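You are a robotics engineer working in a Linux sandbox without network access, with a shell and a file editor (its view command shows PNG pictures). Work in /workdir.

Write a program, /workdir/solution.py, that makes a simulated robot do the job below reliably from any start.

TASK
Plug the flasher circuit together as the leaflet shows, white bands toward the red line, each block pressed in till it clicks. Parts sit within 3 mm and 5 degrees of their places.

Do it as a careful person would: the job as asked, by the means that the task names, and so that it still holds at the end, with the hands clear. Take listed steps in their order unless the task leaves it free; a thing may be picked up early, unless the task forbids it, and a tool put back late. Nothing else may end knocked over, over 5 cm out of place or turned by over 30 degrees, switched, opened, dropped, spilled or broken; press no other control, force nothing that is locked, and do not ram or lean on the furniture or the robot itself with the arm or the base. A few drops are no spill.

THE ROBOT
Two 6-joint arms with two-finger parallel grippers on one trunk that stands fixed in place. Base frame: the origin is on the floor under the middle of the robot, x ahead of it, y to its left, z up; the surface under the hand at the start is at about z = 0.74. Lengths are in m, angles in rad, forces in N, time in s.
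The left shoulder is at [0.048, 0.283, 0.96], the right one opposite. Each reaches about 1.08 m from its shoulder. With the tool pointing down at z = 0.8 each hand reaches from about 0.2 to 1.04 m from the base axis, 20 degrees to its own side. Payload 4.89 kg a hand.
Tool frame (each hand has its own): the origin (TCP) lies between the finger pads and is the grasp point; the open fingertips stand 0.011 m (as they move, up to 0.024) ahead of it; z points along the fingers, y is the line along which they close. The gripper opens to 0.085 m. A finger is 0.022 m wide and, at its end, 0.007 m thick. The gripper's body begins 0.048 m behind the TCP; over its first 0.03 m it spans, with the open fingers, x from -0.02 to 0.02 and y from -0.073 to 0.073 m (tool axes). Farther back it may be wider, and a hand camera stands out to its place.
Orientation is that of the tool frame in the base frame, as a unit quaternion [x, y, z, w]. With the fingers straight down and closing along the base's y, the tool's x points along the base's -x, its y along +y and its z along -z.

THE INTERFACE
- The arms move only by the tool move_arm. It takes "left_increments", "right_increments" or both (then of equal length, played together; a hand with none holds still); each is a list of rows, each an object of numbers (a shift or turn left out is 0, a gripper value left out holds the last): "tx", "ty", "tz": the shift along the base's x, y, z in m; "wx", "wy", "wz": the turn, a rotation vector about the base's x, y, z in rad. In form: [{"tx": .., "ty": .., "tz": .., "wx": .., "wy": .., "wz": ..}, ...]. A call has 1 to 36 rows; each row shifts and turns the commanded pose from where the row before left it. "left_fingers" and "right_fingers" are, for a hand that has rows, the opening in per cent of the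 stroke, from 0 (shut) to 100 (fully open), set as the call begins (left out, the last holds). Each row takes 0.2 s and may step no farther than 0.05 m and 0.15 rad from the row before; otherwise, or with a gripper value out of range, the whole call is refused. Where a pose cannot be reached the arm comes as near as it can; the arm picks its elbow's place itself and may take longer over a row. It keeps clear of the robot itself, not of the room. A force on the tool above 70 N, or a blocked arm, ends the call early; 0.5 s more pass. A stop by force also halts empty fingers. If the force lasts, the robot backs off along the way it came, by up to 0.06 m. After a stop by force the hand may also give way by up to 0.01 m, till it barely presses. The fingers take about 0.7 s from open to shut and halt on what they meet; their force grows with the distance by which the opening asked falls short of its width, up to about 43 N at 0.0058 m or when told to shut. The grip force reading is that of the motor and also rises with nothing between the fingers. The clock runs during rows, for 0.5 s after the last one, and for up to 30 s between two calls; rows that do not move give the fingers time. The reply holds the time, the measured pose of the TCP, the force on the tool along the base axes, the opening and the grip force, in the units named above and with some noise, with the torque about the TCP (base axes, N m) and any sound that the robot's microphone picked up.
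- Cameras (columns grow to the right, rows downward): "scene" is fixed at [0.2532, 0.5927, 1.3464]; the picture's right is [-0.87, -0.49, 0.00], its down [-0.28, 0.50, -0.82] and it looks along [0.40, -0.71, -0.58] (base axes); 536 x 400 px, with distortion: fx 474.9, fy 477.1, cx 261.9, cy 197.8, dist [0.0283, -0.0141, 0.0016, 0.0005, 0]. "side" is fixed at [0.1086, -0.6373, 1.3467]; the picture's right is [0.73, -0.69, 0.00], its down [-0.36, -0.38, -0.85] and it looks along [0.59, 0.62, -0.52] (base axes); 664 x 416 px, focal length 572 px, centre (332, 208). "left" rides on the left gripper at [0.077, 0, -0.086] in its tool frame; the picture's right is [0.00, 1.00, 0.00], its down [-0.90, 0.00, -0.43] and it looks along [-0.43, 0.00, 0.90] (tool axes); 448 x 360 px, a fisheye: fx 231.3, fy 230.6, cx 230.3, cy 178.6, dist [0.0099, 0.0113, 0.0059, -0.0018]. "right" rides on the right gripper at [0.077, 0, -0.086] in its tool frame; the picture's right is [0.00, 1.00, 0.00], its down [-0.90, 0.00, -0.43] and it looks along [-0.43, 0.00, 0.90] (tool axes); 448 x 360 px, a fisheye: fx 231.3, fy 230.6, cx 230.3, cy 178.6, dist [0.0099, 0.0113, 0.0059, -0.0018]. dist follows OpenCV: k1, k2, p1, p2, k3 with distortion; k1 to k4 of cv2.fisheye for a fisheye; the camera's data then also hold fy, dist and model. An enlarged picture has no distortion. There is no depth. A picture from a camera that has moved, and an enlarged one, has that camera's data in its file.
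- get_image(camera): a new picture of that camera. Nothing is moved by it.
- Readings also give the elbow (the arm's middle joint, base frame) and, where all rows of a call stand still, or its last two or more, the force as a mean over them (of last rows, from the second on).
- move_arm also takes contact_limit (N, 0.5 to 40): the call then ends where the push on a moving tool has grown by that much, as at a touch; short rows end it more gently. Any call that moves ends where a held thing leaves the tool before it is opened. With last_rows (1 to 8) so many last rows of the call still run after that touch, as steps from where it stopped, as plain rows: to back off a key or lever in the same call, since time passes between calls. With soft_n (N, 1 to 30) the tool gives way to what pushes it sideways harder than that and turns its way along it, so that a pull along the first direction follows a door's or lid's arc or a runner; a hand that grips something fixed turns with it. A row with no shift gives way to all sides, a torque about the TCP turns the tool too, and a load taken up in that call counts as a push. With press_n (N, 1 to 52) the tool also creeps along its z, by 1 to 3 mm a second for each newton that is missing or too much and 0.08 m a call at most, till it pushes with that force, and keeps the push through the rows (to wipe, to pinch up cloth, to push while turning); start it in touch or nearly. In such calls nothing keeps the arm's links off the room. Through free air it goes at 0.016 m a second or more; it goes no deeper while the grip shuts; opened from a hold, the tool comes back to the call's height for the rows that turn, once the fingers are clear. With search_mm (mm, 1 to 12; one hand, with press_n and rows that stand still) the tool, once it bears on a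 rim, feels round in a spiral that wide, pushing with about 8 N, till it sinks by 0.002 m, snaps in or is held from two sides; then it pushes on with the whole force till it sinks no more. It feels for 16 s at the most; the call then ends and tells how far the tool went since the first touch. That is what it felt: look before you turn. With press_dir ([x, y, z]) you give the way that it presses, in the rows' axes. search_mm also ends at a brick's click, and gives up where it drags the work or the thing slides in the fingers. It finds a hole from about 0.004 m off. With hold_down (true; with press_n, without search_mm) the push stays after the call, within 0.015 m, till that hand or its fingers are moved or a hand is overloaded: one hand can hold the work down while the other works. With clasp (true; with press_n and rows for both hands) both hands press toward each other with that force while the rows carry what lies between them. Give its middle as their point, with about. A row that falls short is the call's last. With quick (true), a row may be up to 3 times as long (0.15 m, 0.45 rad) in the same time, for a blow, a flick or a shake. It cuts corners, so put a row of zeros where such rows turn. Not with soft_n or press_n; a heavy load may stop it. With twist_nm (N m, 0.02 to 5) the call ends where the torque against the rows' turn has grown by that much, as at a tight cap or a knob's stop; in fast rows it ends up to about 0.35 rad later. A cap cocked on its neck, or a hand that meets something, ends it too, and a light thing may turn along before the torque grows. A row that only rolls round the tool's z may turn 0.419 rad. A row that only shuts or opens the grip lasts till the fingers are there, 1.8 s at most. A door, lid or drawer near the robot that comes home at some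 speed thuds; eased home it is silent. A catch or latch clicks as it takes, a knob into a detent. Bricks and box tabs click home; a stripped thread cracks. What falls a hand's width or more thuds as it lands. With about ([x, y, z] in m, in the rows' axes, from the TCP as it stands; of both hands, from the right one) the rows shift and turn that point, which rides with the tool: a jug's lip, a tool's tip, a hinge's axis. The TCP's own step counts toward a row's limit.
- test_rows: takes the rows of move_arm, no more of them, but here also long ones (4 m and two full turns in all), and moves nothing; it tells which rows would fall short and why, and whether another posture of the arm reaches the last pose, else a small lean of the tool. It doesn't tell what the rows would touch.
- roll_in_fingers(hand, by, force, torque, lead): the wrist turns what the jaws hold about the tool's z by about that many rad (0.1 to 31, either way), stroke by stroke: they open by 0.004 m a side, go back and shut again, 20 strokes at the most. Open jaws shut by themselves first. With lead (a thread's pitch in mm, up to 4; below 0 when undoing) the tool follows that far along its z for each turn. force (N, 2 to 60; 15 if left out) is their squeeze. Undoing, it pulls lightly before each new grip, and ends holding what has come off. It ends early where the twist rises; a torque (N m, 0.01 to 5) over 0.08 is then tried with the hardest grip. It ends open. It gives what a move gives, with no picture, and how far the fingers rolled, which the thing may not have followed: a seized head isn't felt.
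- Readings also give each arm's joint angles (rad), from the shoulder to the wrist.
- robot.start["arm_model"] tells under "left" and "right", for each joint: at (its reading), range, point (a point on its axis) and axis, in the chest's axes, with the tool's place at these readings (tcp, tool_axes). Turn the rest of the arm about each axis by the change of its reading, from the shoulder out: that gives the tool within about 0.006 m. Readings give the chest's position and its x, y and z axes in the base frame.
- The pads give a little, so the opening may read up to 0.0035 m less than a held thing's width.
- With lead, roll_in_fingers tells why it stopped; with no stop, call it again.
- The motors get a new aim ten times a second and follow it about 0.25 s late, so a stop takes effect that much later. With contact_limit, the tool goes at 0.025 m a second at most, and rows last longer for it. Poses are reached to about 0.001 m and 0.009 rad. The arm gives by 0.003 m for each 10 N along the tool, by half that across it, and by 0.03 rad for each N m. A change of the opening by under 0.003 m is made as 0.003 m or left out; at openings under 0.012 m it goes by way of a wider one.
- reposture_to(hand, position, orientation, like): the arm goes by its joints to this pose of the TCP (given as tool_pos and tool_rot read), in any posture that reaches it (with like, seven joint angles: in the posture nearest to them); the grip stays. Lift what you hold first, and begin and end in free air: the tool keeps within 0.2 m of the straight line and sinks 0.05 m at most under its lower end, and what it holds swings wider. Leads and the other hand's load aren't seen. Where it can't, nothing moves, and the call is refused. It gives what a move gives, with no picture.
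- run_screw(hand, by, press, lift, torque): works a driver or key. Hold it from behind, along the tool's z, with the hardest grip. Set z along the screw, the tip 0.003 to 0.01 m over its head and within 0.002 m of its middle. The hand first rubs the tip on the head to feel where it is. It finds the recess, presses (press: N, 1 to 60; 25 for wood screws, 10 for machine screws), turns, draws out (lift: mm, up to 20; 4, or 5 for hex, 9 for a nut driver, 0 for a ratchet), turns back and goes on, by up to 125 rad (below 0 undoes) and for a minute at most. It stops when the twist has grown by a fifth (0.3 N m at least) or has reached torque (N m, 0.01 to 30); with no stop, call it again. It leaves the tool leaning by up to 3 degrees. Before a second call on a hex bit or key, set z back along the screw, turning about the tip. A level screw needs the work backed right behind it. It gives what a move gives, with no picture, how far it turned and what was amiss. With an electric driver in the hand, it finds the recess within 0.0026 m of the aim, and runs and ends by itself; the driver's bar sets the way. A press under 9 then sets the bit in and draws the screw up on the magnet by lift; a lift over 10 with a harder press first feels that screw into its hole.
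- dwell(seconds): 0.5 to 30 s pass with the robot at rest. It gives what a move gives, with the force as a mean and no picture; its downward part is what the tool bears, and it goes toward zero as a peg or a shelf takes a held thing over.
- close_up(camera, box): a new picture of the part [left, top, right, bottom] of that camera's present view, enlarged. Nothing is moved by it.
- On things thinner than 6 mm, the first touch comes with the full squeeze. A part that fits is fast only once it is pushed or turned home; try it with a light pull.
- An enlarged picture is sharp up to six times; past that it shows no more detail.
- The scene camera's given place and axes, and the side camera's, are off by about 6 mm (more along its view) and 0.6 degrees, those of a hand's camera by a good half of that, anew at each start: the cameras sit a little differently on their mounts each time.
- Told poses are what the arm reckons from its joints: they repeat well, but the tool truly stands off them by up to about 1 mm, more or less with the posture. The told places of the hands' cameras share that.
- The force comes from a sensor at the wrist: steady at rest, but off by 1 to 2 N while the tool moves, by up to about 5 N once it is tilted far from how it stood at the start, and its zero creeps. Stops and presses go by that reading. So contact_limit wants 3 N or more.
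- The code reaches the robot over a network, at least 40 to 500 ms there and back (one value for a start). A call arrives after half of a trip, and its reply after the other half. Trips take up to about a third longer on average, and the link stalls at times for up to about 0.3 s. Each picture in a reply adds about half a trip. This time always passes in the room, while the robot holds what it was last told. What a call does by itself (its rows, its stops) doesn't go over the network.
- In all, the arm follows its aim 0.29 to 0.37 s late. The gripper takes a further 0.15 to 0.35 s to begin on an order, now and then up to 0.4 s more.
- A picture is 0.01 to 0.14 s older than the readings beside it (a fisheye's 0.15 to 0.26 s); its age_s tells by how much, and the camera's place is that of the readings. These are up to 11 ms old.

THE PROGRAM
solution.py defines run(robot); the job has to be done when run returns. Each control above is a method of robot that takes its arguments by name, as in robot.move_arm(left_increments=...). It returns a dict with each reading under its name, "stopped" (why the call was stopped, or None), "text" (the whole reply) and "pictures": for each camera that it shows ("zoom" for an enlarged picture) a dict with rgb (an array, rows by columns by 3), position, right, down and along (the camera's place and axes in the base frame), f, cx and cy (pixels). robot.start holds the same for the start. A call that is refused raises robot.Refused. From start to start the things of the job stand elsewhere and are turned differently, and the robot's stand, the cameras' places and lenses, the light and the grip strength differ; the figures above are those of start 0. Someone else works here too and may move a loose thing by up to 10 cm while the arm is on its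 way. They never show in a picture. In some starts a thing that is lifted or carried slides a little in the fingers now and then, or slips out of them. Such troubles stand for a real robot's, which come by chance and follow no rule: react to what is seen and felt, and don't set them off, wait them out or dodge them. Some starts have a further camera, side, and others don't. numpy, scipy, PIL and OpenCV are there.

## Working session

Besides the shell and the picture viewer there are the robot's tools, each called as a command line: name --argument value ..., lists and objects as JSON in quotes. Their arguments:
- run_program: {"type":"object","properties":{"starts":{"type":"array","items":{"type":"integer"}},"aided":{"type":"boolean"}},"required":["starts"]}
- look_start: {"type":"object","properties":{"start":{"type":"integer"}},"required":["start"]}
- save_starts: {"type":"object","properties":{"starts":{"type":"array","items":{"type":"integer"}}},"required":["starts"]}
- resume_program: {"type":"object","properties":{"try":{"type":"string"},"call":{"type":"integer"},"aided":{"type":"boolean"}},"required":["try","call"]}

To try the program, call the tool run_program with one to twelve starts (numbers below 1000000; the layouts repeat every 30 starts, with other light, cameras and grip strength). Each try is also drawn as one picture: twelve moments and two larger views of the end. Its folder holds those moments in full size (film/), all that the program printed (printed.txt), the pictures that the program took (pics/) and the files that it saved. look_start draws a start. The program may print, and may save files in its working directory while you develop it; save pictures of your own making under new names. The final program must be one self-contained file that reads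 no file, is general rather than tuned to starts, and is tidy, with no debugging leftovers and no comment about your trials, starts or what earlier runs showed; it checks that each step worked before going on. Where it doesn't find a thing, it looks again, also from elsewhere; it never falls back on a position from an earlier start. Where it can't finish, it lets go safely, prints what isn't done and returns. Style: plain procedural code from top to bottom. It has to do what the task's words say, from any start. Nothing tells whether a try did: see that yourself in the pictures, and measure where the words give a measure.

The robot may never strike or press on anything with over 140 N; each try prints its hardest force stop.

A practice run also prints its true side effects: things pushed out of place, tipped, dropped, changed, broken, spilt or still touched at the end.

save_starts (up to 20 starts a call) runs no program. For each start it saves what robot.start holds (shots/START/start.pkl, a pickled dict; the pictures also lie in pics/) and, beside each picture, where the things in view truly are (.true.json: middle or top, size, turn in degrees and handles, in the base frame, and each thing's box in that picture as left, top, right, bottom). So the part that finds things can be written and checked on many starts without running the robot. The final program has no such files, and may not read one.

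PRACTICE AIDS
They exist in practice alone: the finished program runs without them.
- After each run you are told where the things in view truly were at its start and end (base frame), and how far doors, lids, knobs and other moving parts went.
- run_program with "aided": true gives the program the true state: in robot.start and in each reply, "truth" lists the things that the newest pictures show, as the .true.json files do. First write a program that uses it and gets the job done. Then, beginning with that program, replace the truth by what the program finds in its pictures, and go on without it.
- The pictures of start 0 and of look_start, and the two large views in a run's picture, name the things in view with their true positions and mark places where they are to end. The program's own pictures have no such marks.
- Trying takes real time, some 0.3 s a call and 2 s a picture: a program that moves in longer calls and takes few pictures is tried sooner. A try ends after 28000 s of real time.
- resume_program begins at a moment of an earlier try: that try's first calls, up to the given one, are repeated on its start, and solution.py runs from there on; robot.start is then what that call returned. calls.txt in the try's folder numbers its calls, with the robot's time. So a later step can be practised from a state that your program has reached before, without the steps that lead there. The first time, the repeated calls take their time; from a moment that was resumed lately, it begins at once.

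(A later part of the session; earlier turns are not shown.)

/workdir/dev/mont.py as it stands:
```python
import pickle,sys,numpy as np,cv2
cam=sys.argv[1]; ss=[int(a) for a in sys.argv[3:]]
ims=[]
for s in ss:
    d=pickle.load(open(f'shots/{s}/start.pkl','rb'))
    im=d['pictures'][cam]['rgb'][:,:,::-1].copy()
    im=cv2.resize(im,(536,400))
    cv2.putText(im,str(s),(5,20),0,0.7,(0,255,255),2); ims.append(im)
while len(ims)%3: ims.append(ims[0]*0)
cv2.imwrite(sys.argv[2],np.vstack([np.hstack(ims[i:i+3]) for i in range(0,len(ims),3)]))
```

View /workdir/v/a.png

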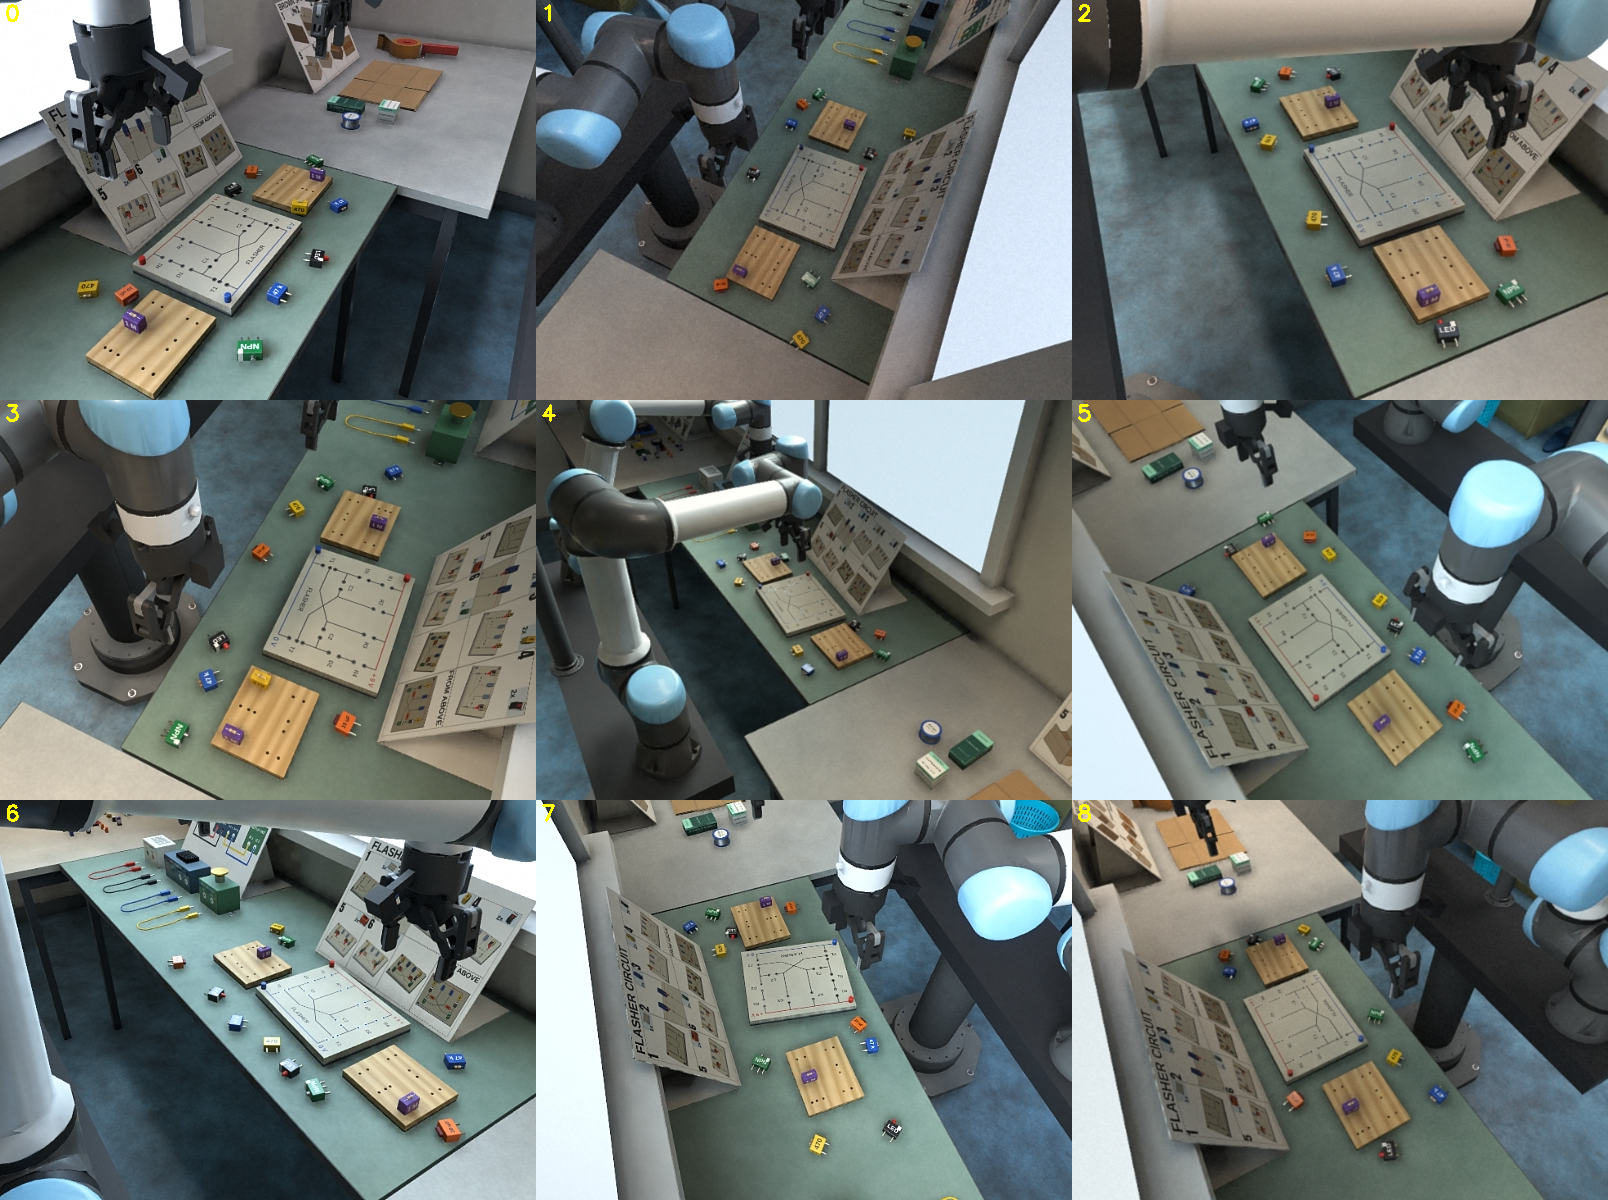

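View /workdir/v/b.png

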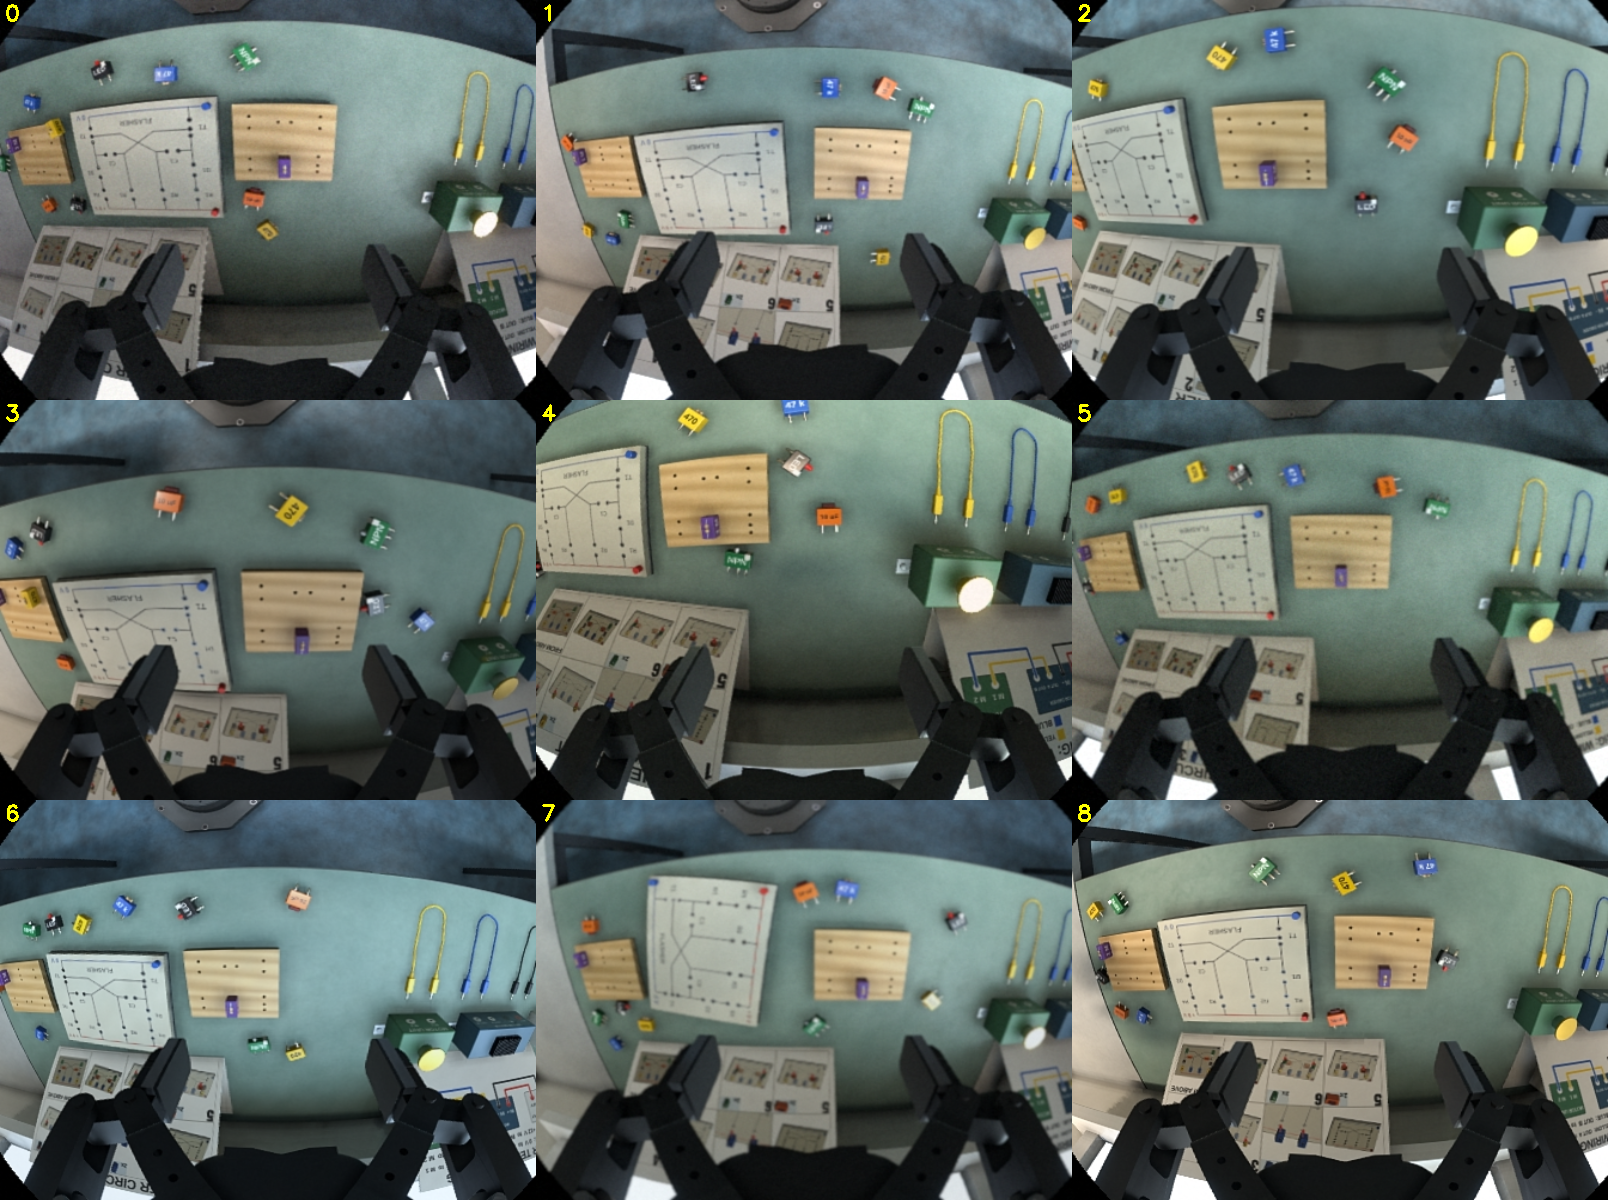

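```bash
cd /workdir; python3 - <<'E'
import json,glob,pickle
for s in range(30):
    T={}
    for f in glob.glob(f'shots/{s}/pics/*.true.json'):
        for t in json.load(open(f))['things']: T[(t['name'],tuple(t['centre']))]=t
    print('==',s,len([k for k in T if k[0].endswith('block')]),end=' ')
    for k,t in sorted(T.items()):
        if t['name'] in('plug-in panel','leaflet'): print(t['name'][:5],t['centre'],t['yaw'],end='; ')
        elif t['name']=='block holder': print('H',t['centre'][:2],t['yaw'],end='; ')
        elif t['name'].endswith('block') and t['tilt']!=90 and not t['name'].startswith('purple'): print('\n     ',t['name'],t['centre'],t['yaw'],t['tilt'],t['foot_top_z'],end='')
        elif t['name'].endswith('block') and t['tilt']==90 and t['foot_top_z']!=[0.74,0.758]: print('\n     ',t['name'],t['centre'],t['yaw'],t['tilt'],t['foot_top_z'],end='')
    print()
E
python3 dev/mont.py left v/b.png 9 10 11 12 13 14 15 16 17 18 19 20
```

```text
== 0 12 H [0.647, -0.23] -90.0; H [0.647, 0.25] -90.0; plug- [0.674, 0.021, 0.759] -90.0; 
      yellow resistor block [0.592, -0.148, 0.765] -73.0 3 [0.744, 0.786]
== 1 12 H [0.597, -0.23] -90.0; H [0.597, 0.25] -90.0; leafl [0.865, 0.009, 0.873] -91.0; plug- [0.634, -0.002, 0.759] -88.0; 
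== 2 12 H [0.647, -0.23] -90.0; H [0.647, 0.25] -90.0; plug- [0.671, -0.006, 0.759] -90.0; 
== 3 12 H [0.647, -0.33] -90.0; H [0.647, 0.15] -90.0; plug- [0.69, -0.088, 0.759] -88.0; 
      yellow resistor block [0.612, -0.278, 0.765] -90.0 0 [0.745, 0.786]
== 4 12 H [0.647, -0.28] -90.0; H [0.647, 0.2] -90.0; plug- [0.641, -0.04, 0.759] -95.0; 
== 5 12 H [0.647, -0.28] -90.0; H [0.647, 0.2] -90.0; leafl [0.917, -0.065, 0.873] -91.0; plug- [0.667, -0.04, 0.759] -90.0; 
== 6 12 H [0.647, -0.28] -90.0; H [0.647, 0.2] -90.0; plug- [0.684, -0.045, 0.759] -94.0; 
== 7 12 H [0.597, -0.23] -90.0; H [0.597, 0.25] -90.0; plug- [0.568, -0.009, 0.759] -10.0; 
== 8 12 H [0.597, -0.13] -90.0; H [0.597, 0.35] -90.0; plug- [0.623, 0.101, 0.759] -89.0; 
== 9 12 H [0.627, 0.21] -90.0; H [0.647, -0.28] -90.0; 
      lamp block [0.566, 0.284, 0.768] 148.0 0 [0.745, 0.791]
      lamp block [0.682, -0.228, 0.768] -90.0 0 [0.745, 0.791]plug- [0.682, -0.048, 0.759] -89.0; 
== 10 12 H [0.597, -0.13] -90.0; H [0.597, 0.35] -90.0; leafl [0.872, 0.079, 0.873] -90.0; plug- [0.617, 0.11, 0.759] -90.0; 
== 11 12 H [0.597, -0.23] -90.0; H [0.597, 0.25] -90.0; leafl [0.867, 0.025, 0.873] -90.0; plug- [0.607, 0.018, 0.759] 6.0; 
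== 12 12 H [0.647, -0.18] -90.0; H [0.647, 0.3] -90.0; leafl [0.914, -0.01, 0.873] -93.0; plug- [0.667, 0.06, 0.759] -90.0; 
== 13 12 H [0.597, -0.18] -90.0; H [0.597, 0.3] -90.0; plug- [0.617, 0.06, 0.759] -90.0; 
== 14 12 H [0.747, -0.18] -90.0; H [0.747, 0.3] -90.0; plug- [0.767, 0.06, 0.759] -90.0; 
== 15 12 H [0.697, -0.33] -90.0; H [0.697, 0.15] -90.0; plug- [0.73, -0.081, 0.759] -93.0; 
== 16 12 H [0.647, -0.28] -90.0; H [0.647, 0.2] -90.0; plug- [0.681, -0.04, 0.759] -94.0; 
== 17 12 H [0.647, -0.28] -90.0; H [0.647, 0.2] -90.0; plug- [0.667, -0.04, 0.759] -90.0; 
== 18 12 H [0.697, -0.28] -90.0; H [0.697, 0.2] -90.0; plug- [0.692, -0.071, 0.759] 3.0; 
== 19 12 H [0.558, -0.172] -96.0; H [0.597, 0.3] -90.0; leafl [0.857, 0.054, 0.873] -91.0; plug- [0.625, 0.071, 0.759] -93.0; 
      yellow resistor block [0.632, 0.248, 0.765] -90.0 0 [0.745, 0.786]
== 20 12 H [0.647, -0.28] -90.0; H [0.647, 0.2] -90.0; leafl [0.921, -0.023, 0.873] -91.0; plug- [0.678, -0.045, 0.759] -92.0; 
== 21 12 H [0.747, -0.18] -90.0; H [0.747, 0.3] -90.0; plug- [0.775, 0.054, 0.759] -90.0; 
== 22 12 H [0.647, -0.28] -90.0; H [0.647, 0.2] -90.0; 
      blue resistor block [0.783, -0.225, 0.76] 94.0 0 [0.74, 0.781]plug- [0.675, -0.032, 0.759] -90.0; 
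== 23 12 H [0.647, -0.28] -90.0; H [0.647, 0.2] -90.0; plug- [0.673, -0.048, 0.759] -89.0; 
== 24 12 H [0.597, -0.33] -90.0; H [0.597, 0.15] -90.0; plug- [0.621, -0.084, 0.759] -90.0; 
== 25 12 H [0.647, -0.18] -90.0; H [0.647, 0.3] -90.0; plug- [0.667, 0.06, 0.759] -90.0; 
== 26 12 H [0.597, -0.23] -90.0; H [0.597, 0.25] -90.0; plug- [0.627, 0.02, 0.759] -90.0; 
== 27 12 H [0.597, -0.23] -90.0; H [0.597, 0.25] -90.0; leafl [0.853, 0.078, 0.873] -88.0; plug- [0.619, 0.023, 0.759] -90.0; 
== 28 12 H [0.597, -0.18] -90.0; H [0.597, 0.3] -90.0; 
      lamp block [0.562, 0.248, 0.768] -90.0 0 [0.745, 0.791]leafl [0.859, 0.084, 0.873] -85.0; plug- [0.563, 0.062, 0.759] -180.0; 
== 29 12 H [0.597, -0.28] -90.0; H [0.597, 0.2] -90.0; plug- [0.546, -0.009, 0.759] -179.0; 
```

look_start --start 7

```text
time: 0.0
left_tool_pos: [0.5342, 0.1692, 1.0875]
left_tool_rot: [-0.001, 1.0, 0.0, -0.001]
left_wrist_force: [0.0, 0.0, 0.0]
left_wrist_torque: [0.0, 0.0, 0.0]
left_gripper_width: 0.0853
left_grip_force: 0.1
left_joint angles: [0.234, 0.073, 0.0, 1.635, 1.709, 1.571, 0.236]
left_elbow: [0.0891, 0.4059, 1.3841]
right_tool_pos: [0.5584, -0.3545, 1.0267]
right_tool_rot: [-0.001, 1.0, 0.0, 0.0]
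right_wrist_force: [0.0, 0.0, 0.0]
right_wrist_torque: [0.0, 0.0, 0.0]
right_gripper_width: 0.0853
right_grip_force: 0.2
right_joint angles: [-0.14, 0.023, 0.0, 1.848, 1.873, 1.571, -0.141]
right_elbow: [0.0709, -0.4138, 1.3852]
chest position: [-0.0001, -0.0002, 0.9601]
chest axes: [[1.0, 0.0004, 0.0], [-0.0004, 1.0, 0.0], [0.0, 0.0, 1.0]]
pictures: runs/003_start7/pics/000_scene.png, runs/003_start7/pics/000_right.png, runs/003_start7/pics/000_left.png, runs/003_start7/pics/000_side.png
```

View /workdir/runs/003_start7/pics/000_scene.png

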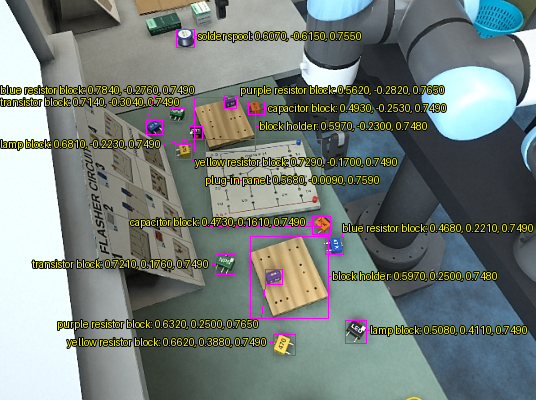

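View /workdir/v/b.png

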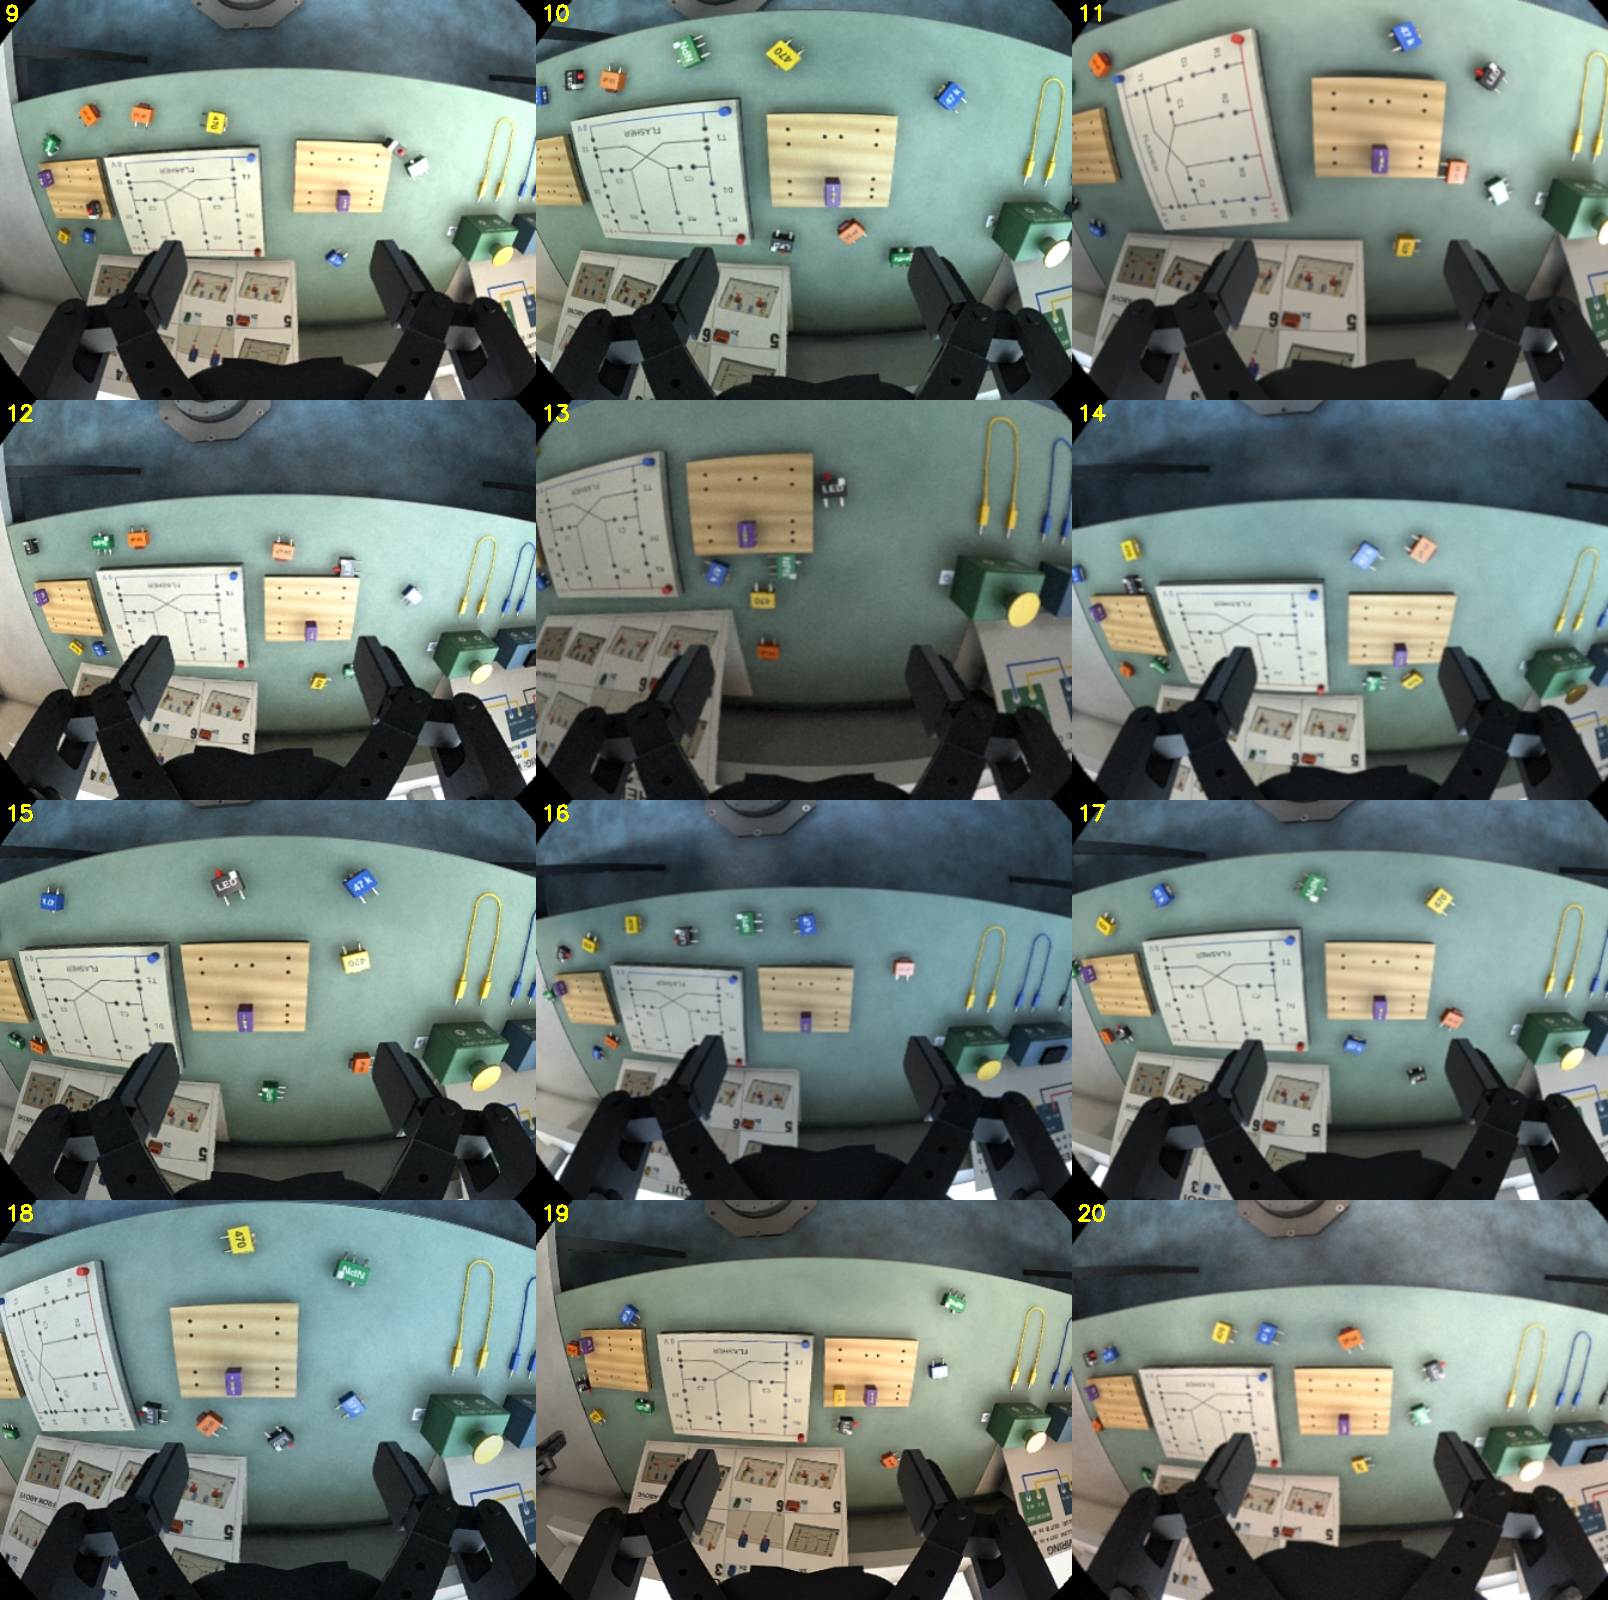

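```bash
cd /workdir; cat > solution.py <<'E'
import numpy as np, cv2, pickle
from scipy.spatial.transform import Rotation as Rot

def run(robot):
    st=dict(robot.start)
    def go(h,p,R=None,**kw):
        p0=np.array(st[h+'_tool_pos']);R0=Rot.from_quat(st[h+'_tool_rot'])
        w=np.zeros(3) if R is None else (Rot.from_matrix(R)*R0.inv()).as_rotvec()
        d=np.array(p)-p0
        n=int(max(1,np.ceil(np.linalg.norm(d)/0.04),np.ceil(np.linalg.norm(w)/0.14)))
        rows=[dict(zip(['tx','ty','tz','wx','wy','wz'],map(float,np.r_[d,w]/n)))]*n
        r=robot.move_arm(**{h+'_increments':rows},**kw)
        st.update(r); print(r['text'],list(r['pictures']))
        return r
    D=np.diag([-1.,1,-1])
    def save(r,n):
        pickle.dump(r,open(n+'.pkl','wb'))
    go('right',[0.55,-0.42,1.0],D)
    go('left',[0.62,0.02,0.98],Rot.from_euler('y',-0.6).as_matrix()@D)
    r=robot.get_image(camera='left'); save(r,'a0'); print(r.keys(), r['text'])
    for i,b in enumerate([[60,60,390,280],[100,100,230,200],[220,100,350,200],[100,170,230,270],[220,170,350,270]]):
        r=robot.close_up(camera='left',box=b); save(r,'z%d'%i); print(r['text'],{k:(v.shape if k=='rgb' else v) for k,v in r['pictures']['zoom'].items()})
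    go('left',[0.75,0.02,0.93],D)
    r=robot.get_image(camera='left'); save(r,'a1')
    r=robot.close_up(camera='left',box=[60,30,400,270]); save(r,'z9')
E
```

```text
(no output)
```

run_program --starts '[0]' --aided true

```text
start 0: the program ran to its end; ended at 9 s after 11 calls; force stops 0; side effects: none; picture: runs/004_start0/film.png
truly, at the start (base frame, m): plug-in panel middle [0.674, 0.021, 0.759], turned -90.0 degrees; blue resistor block middle [0.523, 0.074, 0.749], turned 178.0 degrees; capacitor block middle [0.75, 0.201, 0.749], turned -102.0 degrees; lamp block middle [0.505, -0.04, 0.749], turned 4.0 degrees; transistor block middle [0.509, 0.193, 0.749], turned -139.0 degrees; yellow resistor block middle [0.816, 0.221, 0.749], turned -53.0 degrees; yellow resistor block middle [0.592, -0.148, 0.765], turned -73.0 degrees; transistor block middle [0.656, -0.362, 0.749], turned 108.0 degrees; lamp block middle [0.763, -0.158, 0.749], turned 16.0 degrees; capacitor block middle [0.763, -0.247, 0.749], turned 113.0 degrees; blue resistor block middle [0.536, -0.22, 0.749], turned -23.0 degrees; purple resistor block middle [0.612, -0.282, 0.765], turned -90.0 degrees; purple resistor block middle [0.682, 0.25, 0.765], turned -90.0 degrees; block holder middle [0.647, -0.23, 0.748], turned -90.0 degrees; block holder middle [0.647, 0.25, 0.748], turned -90.0 degrees; solder spool middle [0.657, -0.615, 0.755], turned -90.0 degrees
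truly, at the end (base frame, m): plug-in panel middle [0.674, 0.021, 0.759], turned -90.0 degrees; blue resistor block middle [0.523, 0.074, 0.749], turned 178.0 degrees; capacitor block middle [0.75, 0.201, 0.749], turned -102.0 degrees; lamp block middle [0.505, -0.04, 0.749], turned 4.0 degrees; transistor block middle [0.509, 0.193, 0.749], turned -139.0 degrees; yellow resistor block middle [0.816, 0.221, 0.749], turned -53.0 degrees; yellow resistor block middle [0.592, -0.148, 0.765], turned -73.0 degrees; transistor block middle [0.656, -0.362, 0.749], turned 108.0 degrees; lamp block middle [0.763, -0.158, 0.749], turned 16.0 degrees; capacitor block middle [0.763, -0.247, 0.749], turned 113.0 degrees; blue resistor block middle [0.536, -0.22, 0.749], turned -23.0 degrees; leaflet middle [0.916, -0.09, 0.873], turned -88.0 degrees; purple resistor block middle [0.612, -0.282, 0.765], turned -90.0 degrees; purple resistor block middle [0.682, 0.25, 0.765], turned -90.0 degrees; block holder middle [0.647, 0.25, 0.748], turned -90.0 degrees; block holder middle [0.647, -0.23, 0.748], turned -90.0 degrees

chest axes: [[1.0, 0.0, 0.0001], [0.0, 1.0, 0.0], [-0.0001, 0.0, 1.0]] []
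dict_keys(['stopped', 'text', 'taken', 'truth', 'pictures']) taken
1.02 times; it has an f, cx and cy of its own {'position': array([0.5068, 0.0198, 1.0066]), 'right': array([-0.0027,  1.    ,  0.0019]), 'down': array([ 5.016e-01, -3.000e-04,  8.651e-01]), 'along': array([ 0.8651,  0.0032, -0.5016]), 'f': 234.8, 'cx': 234.2, 'cy': 237.8, 'age_s': 0.171, 'rgb': (448, 448, 3)}
2.96 times; it has an f, cx and cy of its own {'position': array([0.5068, 0.0198, 1.0066]), 'right': array([-0.0027,  1.    ,  0.0019]), 'down': array([ 5.017e-01, -3.000e-04,  8.651e-01]), 'along': array([ 0.8651,  0.0033, -0.5017]), 'f': 684.0, 'cx': 448.5, 'cy': 324.0, 'age_s': 0.186, 'rgb': (448, 448, 3)}
3.04 times; it has an f, cx and cy of its own {'position': array([0.5068, 0.0198, 1.0066]), 'right': array([-0.0027,  1.    ,  0.0019]), 'down': array([ 5.017e-01, -4.000e-04,  8.651e-01]), 'along': array([ 0.8651,  0.0033, -0.5017]), 'f': 702.4, 'cx': 32.4, 'cy': 324.9, 'age_s': 0.157, 'rgb': (448, 448, 3)}
2.91 times; it has an f, cx and cy of its own {'position': array([0.5068, 0.0198, 1.0066]), 'right': array([-0.0027,  1.    ,  0.002 ]), 'down': array([ 5.017e-01, -4.000e-04,  8.651e-01]), 'along': array([ 0.8651,  0.0033, -0.5017]), 'f': 673.8, 'cx': 448.5, 'cy': 79.9, 'age_s': 0.172, 'rgb': (448, 448, 3)}
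2.99 times; it has an f, cx and cy of its own {'position': array([0.5068, 0.0198, 1.0066]), 'right': array([-0.0027,  1.    ,  0.002 ]), 'down': array([ 5.017e-01, -4.000e-04,  8.651e-01]), 'along': array([ 0.865 ,  0.0033, -0.5017]), 'f': 692.2, 'cx': 32.3, 'cy': 78.8, 'age_s': 0.187, 'rgb': (448, 448, 3)}
time: 8.3
left_tool_pos: [0.7496, 0.0201, 0.9292]
left_tool_rot: [0.0, 1.0, -0.003, 0.0]
left_wrist_force: [0.2, 0.1, 0.0]
left_wrist_torque: [-0.01, 0.02, 0.03]
left_gripper_width: 0.0851
left_grip_force: 0.1
left_joint angles: [0.356, 0.792, 0.0, 1.002, 1.798, 1.566, 0.356]
left_elbow: [0.342, 0.3079, 1.258]
right_tool_pos: [0.5504, -0.42, 1.0]
right_tool_rot: [-0.001, 1.0, 0.0, 0.0]
right_wrist_force: [0.1, -0.1, 0.2]
right_wrist_torque: [0.0, -0.01, -0.01]
right_gripper_width: 0.0851
right_grip_force: 0.0
right_joint angles: [-0.278, 0.014, 0.0, 1.929, 1.944, 1.571, -0.278]
right_elbow: [0.068, -0.4151, 1.3852]
left joints allow a turn about the tool's z of: [3.316, -2.618]
chest position: [0.0003, 0.0003, 0.96]
chest axes: [[1.0, 0.0, -0.0002], [0.0, 1.0, -0.0001], [0.0002, 0.0001, 1.0]] []
```

```bash
cd /workdir; ls -R runs/004_start0; cat runs/004_start0/calls.txt | cut -c1-200; head -40 runs/004_start0/printed.txt
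```

```text
runs/004_start0:
a0.pkl
a1.pkl
calls.txt
film
film.png
pics
printed.txt
solution.py
z0.pkl
z1.pkl
z2.pkl
z3.pkl
z4.pkl
z9.pkl

runs/004_start0/film:
00_0s.png
01_0s.png
02_0s.png
03_5s.png
04_5s.png
05_5s.png
06_5s.png
07_5s.png
08_5s.png
09_9s.png
10_9s.png
11_9s.png

runs/004_start0/pics:
000_left.json
000_left.png
000_right.json
000_right.png
000_scene.json
000_scene.png
000_side.json
000_side.png
003_left.json
003_left.png
004_zoom.json
004_zoom.png
005_zoom.json
005_zoom.png
006_zoom.json
006_zoom.png
008_zoom.json
008_zoom.png
009_zoom.json
009_zoom.png
011_left.json
011_left.png
012_zoom.json
012_zoom.png
1 1.6 s move_arm
2 3.6 s move_arm
3 3.9 s get_image
4 4.4 s close_up
5 4.8 s close_up
6 5.3 s close_up
7 5.7 s close_up
8 6.2 s close_up
9 8.3 s move_arm
10 8.6 s get_image
11 9.1 s close_up
time: 1.6
left_tool_pos: [0.631, 0.236, 1.0731]
left_tool_rot: [0.0, 1.0, 0.0, 0.0]
left_wrist_force: [0.3, -0.3, 0.0]
left_wrist_torque: [0.04, 0.05, 0.01]
left_gripper_width: 0.0851
left_grip_force: 0.1
left_joint angles: [0.086, 0.23, 0.0, 1.491, 1.721, 1.571, 0.087]
left_elbow: [0.1561, 0.405, 1.3739]
right_tool_pos: [0.5497, -0.4206, 1.0003]
right_tool_rot: [-0.001, 1.0, 0.001, 0.001]
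right_wrist_force: [0.4, 0.3, 0.2]
right_wrist_torque: [-0.04, 0.06, -0.01]
right_gripper_width: 0.0851
right_grip_force: 0.0
right_joint angles: [-0.279, 0.012, 0.0, 1.93, 1.946, 1.567, -0.281]
right_elbow: [0.067, -0.4149, 1.3852]
right joints allow a turn about the tool's z of: [3.316, -2.793]
chest position: [0.0, 0.0002, 0.96]
chest axes: [[1.0, -0.0001, 0.0], [0.0001, 1.0, 0.0], [0.0, 0.0, 1.0]] []
time: 3.6
left_tool_pos: [0.6202, 0.0202, 0.9805]
left_tool_rot: [-0.002, 0.955, 0.002, 0.296]
left_wrist_force: [-1.1, 2.3, 0.8]
left_wrist_torque: [-0.26, -0.04, -0.17]
left_gripper_width: 0.0851
left_grip_force: 0.1
left_joint angles: [0.527, 0.386, 0.0, 1.794, 2.712, 1.862, 0.45]
left_elbow: [0.1948, 0.3339, 1.3541]
right_tool_pos: [0.55, -0.4203, 1.0004]
right_tool_rot: [-0.001, 1.0, -0.001, 0.0]
right_wrist_force: [-0.4, -0.5, 0.0]
right_wrist_torque: [0.08, -0.06, 0.0]
right_gripper_width: 0.0851
right_grip_force: 0.2
right_joint angles: [-0.278, 0.014, 0.0, 1.929, 1.944, 1.571, -0.278]
right_elbow: [0.068, -0.4151, 1.3852]
left joints allow a turn about the tool's z of: [3.491, -2.618]
chest position: [-0.0001, 0.0002, 0.96]
chest axes: [[1.0, 0.0, 0.0001], [0.0, 1.0, 0.0], [-0.0001, 0.0, 1.0]] []
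```

View /workdir/runs/004_start0/film.png

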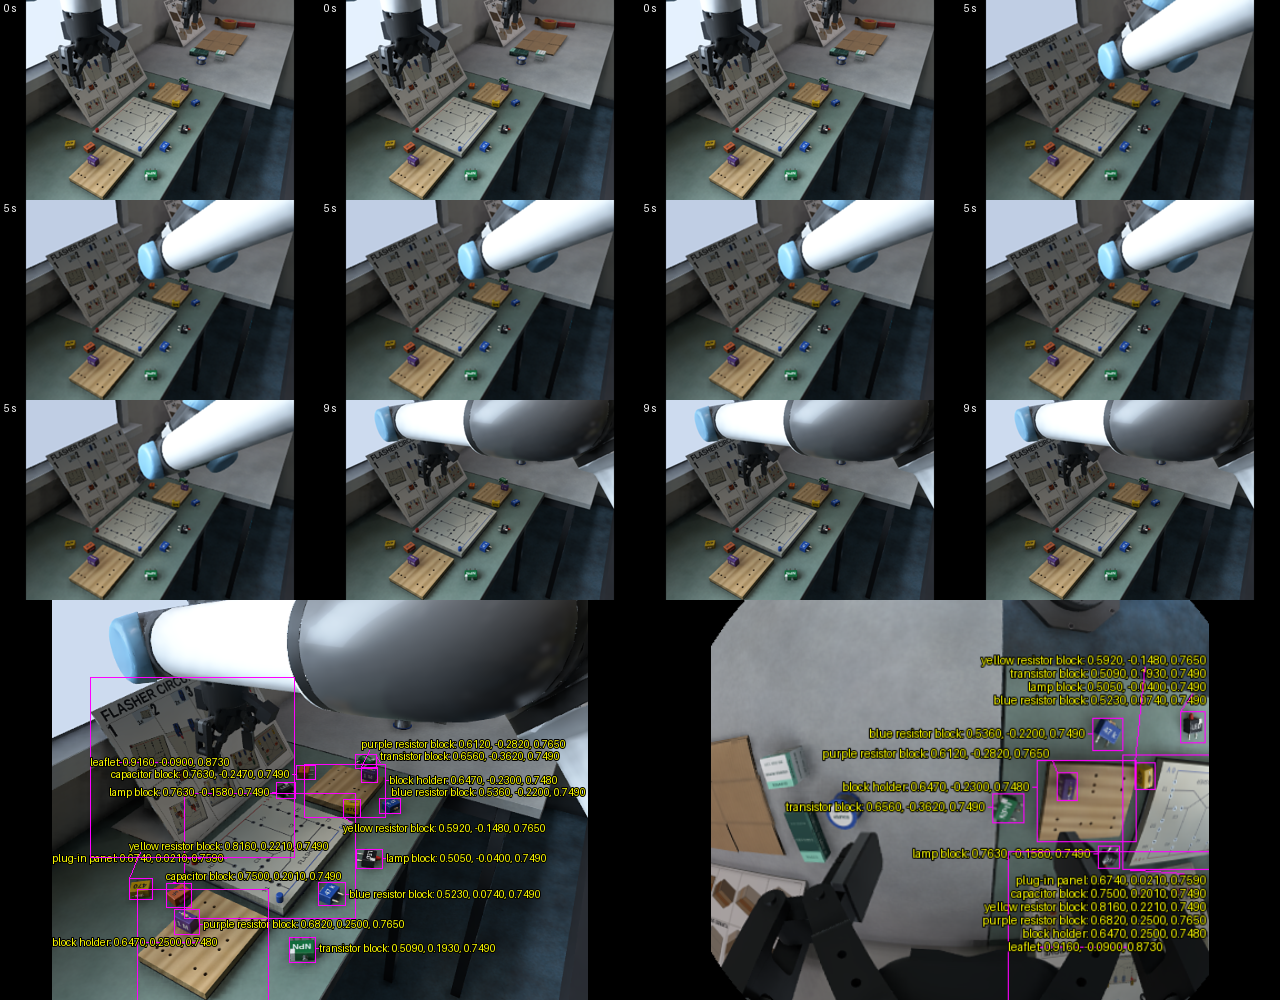

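```bash
cd /workdir; cat > dev/tile.py <<'E'
import sys,cv2,numpy as np
out=sys.argv[1]; n=int(sys.argv[2]); sc=float(sys.argv[3]); fs=sys.argv[4:]
ims=[]
for f in fs:
    im=cv2.imread(f); im=cv2.resize(im,None,fx=sc,fy=sc,interpolation=cv2.INTER_CUBIC if sc>1 else cv2.INTER_AREA)
    cv2.putText(im,f.split('/')[-1][:-4],(3,14),0,0.5,(0,255,255),1); ims.append(im)
H=max(i.shape[0] for i in ims);W=max(i.shape[1] for i in ims)
ims=[np.pad(i,((0,H-i.shape[0]),(0,W-i.shape[1]),(0,0))) for i in ims]
while len(ims)%n: ims.append(ims[0]*0)
cv2.imwrite(out,np.vstack([np.hstack(ims[i:i+n]) for i in range(0,len(ims),n)]))
E
P=runs/004_start0/pics; python3 dev/tile.py v/a.png 3 1 $P/003_left.png $P/00[4-9]_zoom.png $P/011_left.png $P/012_zoom.png
```

```text
(no output)
```

View /workdir/v/a.png

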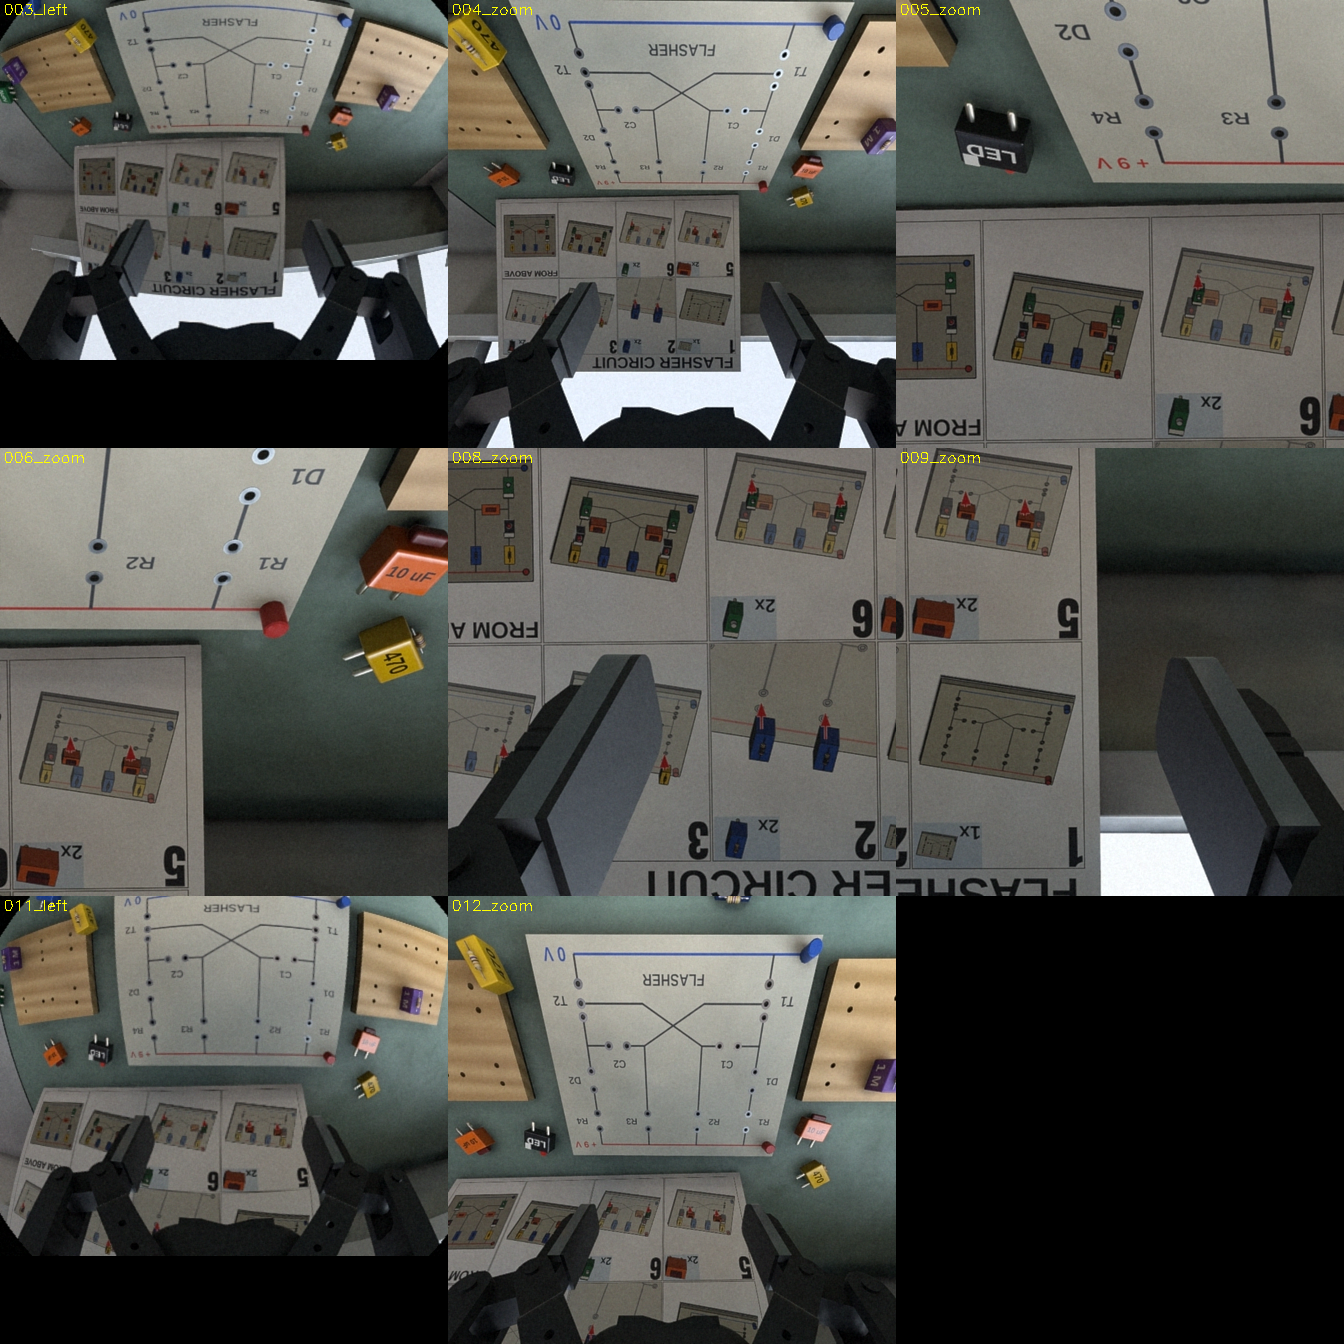

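```bash
cd /workdir; cat > dev/lib0.py <<'E'
import numpy as np, cv2, pickle
from scipy.spatial.transform import Rotation as Rot
D=np.diag([-1.,1,-1])
def RY(a): return Rot.from_euler('y',a).as_matrix()
def RZ(a): return Rot.from_euler('z',a).as_matrix()
def RX(a): return Rot.from_euler('x',a).as_matrix()
def project(c,P):
    P=np.atleast_2d(P)-c['position']
    X=P@np.array([c['right'],c['down'],c['along']]).T
    if c.get('model')=='fisheye':
        r=np.hypot(X[:,0],X[:,1])+1e-12; th=np.arctan2(r,X[:,2]); k=c['dist']
        td=th*(1+k[0]*th**2+k[1]*th**4+k[2]*th**6+k[3]*th**8)
        return np.c_[c['cx']+c['f']*td*X[:,0]/r,c['cy']+c['fy']*td*X[:,1]/r]
    return np.c_[c['cx']+c['f']*X[:,0]/X[:,2],c['cy']+c.get('fy',c['f'])*X[:,1]/X[:,2]]
class B:
    def __init__(s,robot):
        s.r=robot; s.st=dict(robot.start); s.cam={h:robot.start['pictures'][h] for h in('left','right')}; s.n=0
    def go(s,h,p,R=None,**kw):
        st=s.st
        p0=np.array(st[h+'_tool_pos']);R0=Rot.from_quat(st[h+'_tool_rot'])
        w=np.zeros(3) if R is None else (Rot.from_matrix(R)*R0.inv()).as_rotvec()
        d=np.array(p)-p0
        n=int(max(1,np.ceil(np.linalg.norm(d)/0.04),np.ceil(np.linalg.norm(w)/0.14)))
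        rows=[dict(zip(['tx','ty','tz','wx','wy','wz'],map(float,np.r_[d,w]/n)))]*n
        if 'contact_limit' not in kw: rows=rows+[{'tx':0.}]*2
        r=s.r.move_arm(**{h+'_increments':rows},**kw)
        st.update(r); print(h,np.round(p,4),r[h+'_tool_pos'],r[h+'_tool_rot'],r[h+'_wrist_force'],r[h+'_gripper_width'],r['stopped'])
        return r
    def img(s,h,name):
        r=s.r.get_image(camera=h); c=r['pictures'][h]; s.cam[h]=c; s.save(c,name,h); return c
    def save(s,c,name,h):
        c=dict(c); c['tool_pos']=s.st[h+'_tool_pos']; c['tool_rot']=s.st[h+'_tool_rot']
        pickle.dump(c,open(name+'.pkl','wb')); cv2.imwrite(name+'.png',c['rgb'][:,:,::-1])
    def zoom(s,h,P,half,name):
        u=project(s.cam[h],P)[0]
        r=s.r.close_up(camera=h,box=[float(u[0]-half),float(u[1]-half),float(u[0]+half),float(u[1]+half)])
        print(name,u,r['text']); s.save(r['pictures']['zoom'],name,h); return r['pictures']['zoom']
E
cat dev/lib0.py > solution.py; cat >> solution.py <<'E'
def run(robot):
    b=B(robot)
    b.go('left',[0.6,0.35,1.0],D)
    b.go('right',[0.70,-0.09,1.05],RY(-0.35)@D)
    b.img('right','L')
    i=0
    for x,z in((0.935,0.92),(0.865,0.81)):
        for y in(0.06,-0.04,-0.14,-0.24):
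            b.zoom('right',[x,y,z],40,'L%d'%i); i+=1
    b.go('right',[0.62,-0.3,0.95],D)
    b.go('left',[0.69,0.02,1.0],RY(0.44)@D)
    b.img('left','P')
    b.zoom('left',[0.674,0.021,0.76],125,'P0')
    i=1
    for x in(0.62,0.725):
        for y in(-0.045,0.085):
            b.zoom('left',[x,y,0.76],60,'P%d'%i); i+=1
    for n,p in (('blue',[0.523,0.074,0.749]),('lamp',[0.505,-0.04,0.749]),('tr',[0.509,0.193,0.749]),('cap',[0.75,0.201,0.749])):
        b.go('left',np.array(p)+[0,0,0.09],D)
        b.img('left',n); b.zoom('left',p,40,n+'0')
        b.go('left',np.array(p)+[-0.02,0,0.09],RY(0.3)@D)
        b.img('left',n+'b'); b.zoom('left',p,40,n+'1')
        b.go('left',np.array(p)+[0,0,0.15],D)
    b.go('right',[0.62,-0.2,0.86],D)
    b.img('right','y'); b.zoom('right',[0.592,-0.148,0.765],45,'y0'); b.zoom('right',[0.612,-0.282,0.765],45,'y1');b.zoom('right',[0.647,-0.23,0.757],120,'y2')
E
```

```text
(no output)
```

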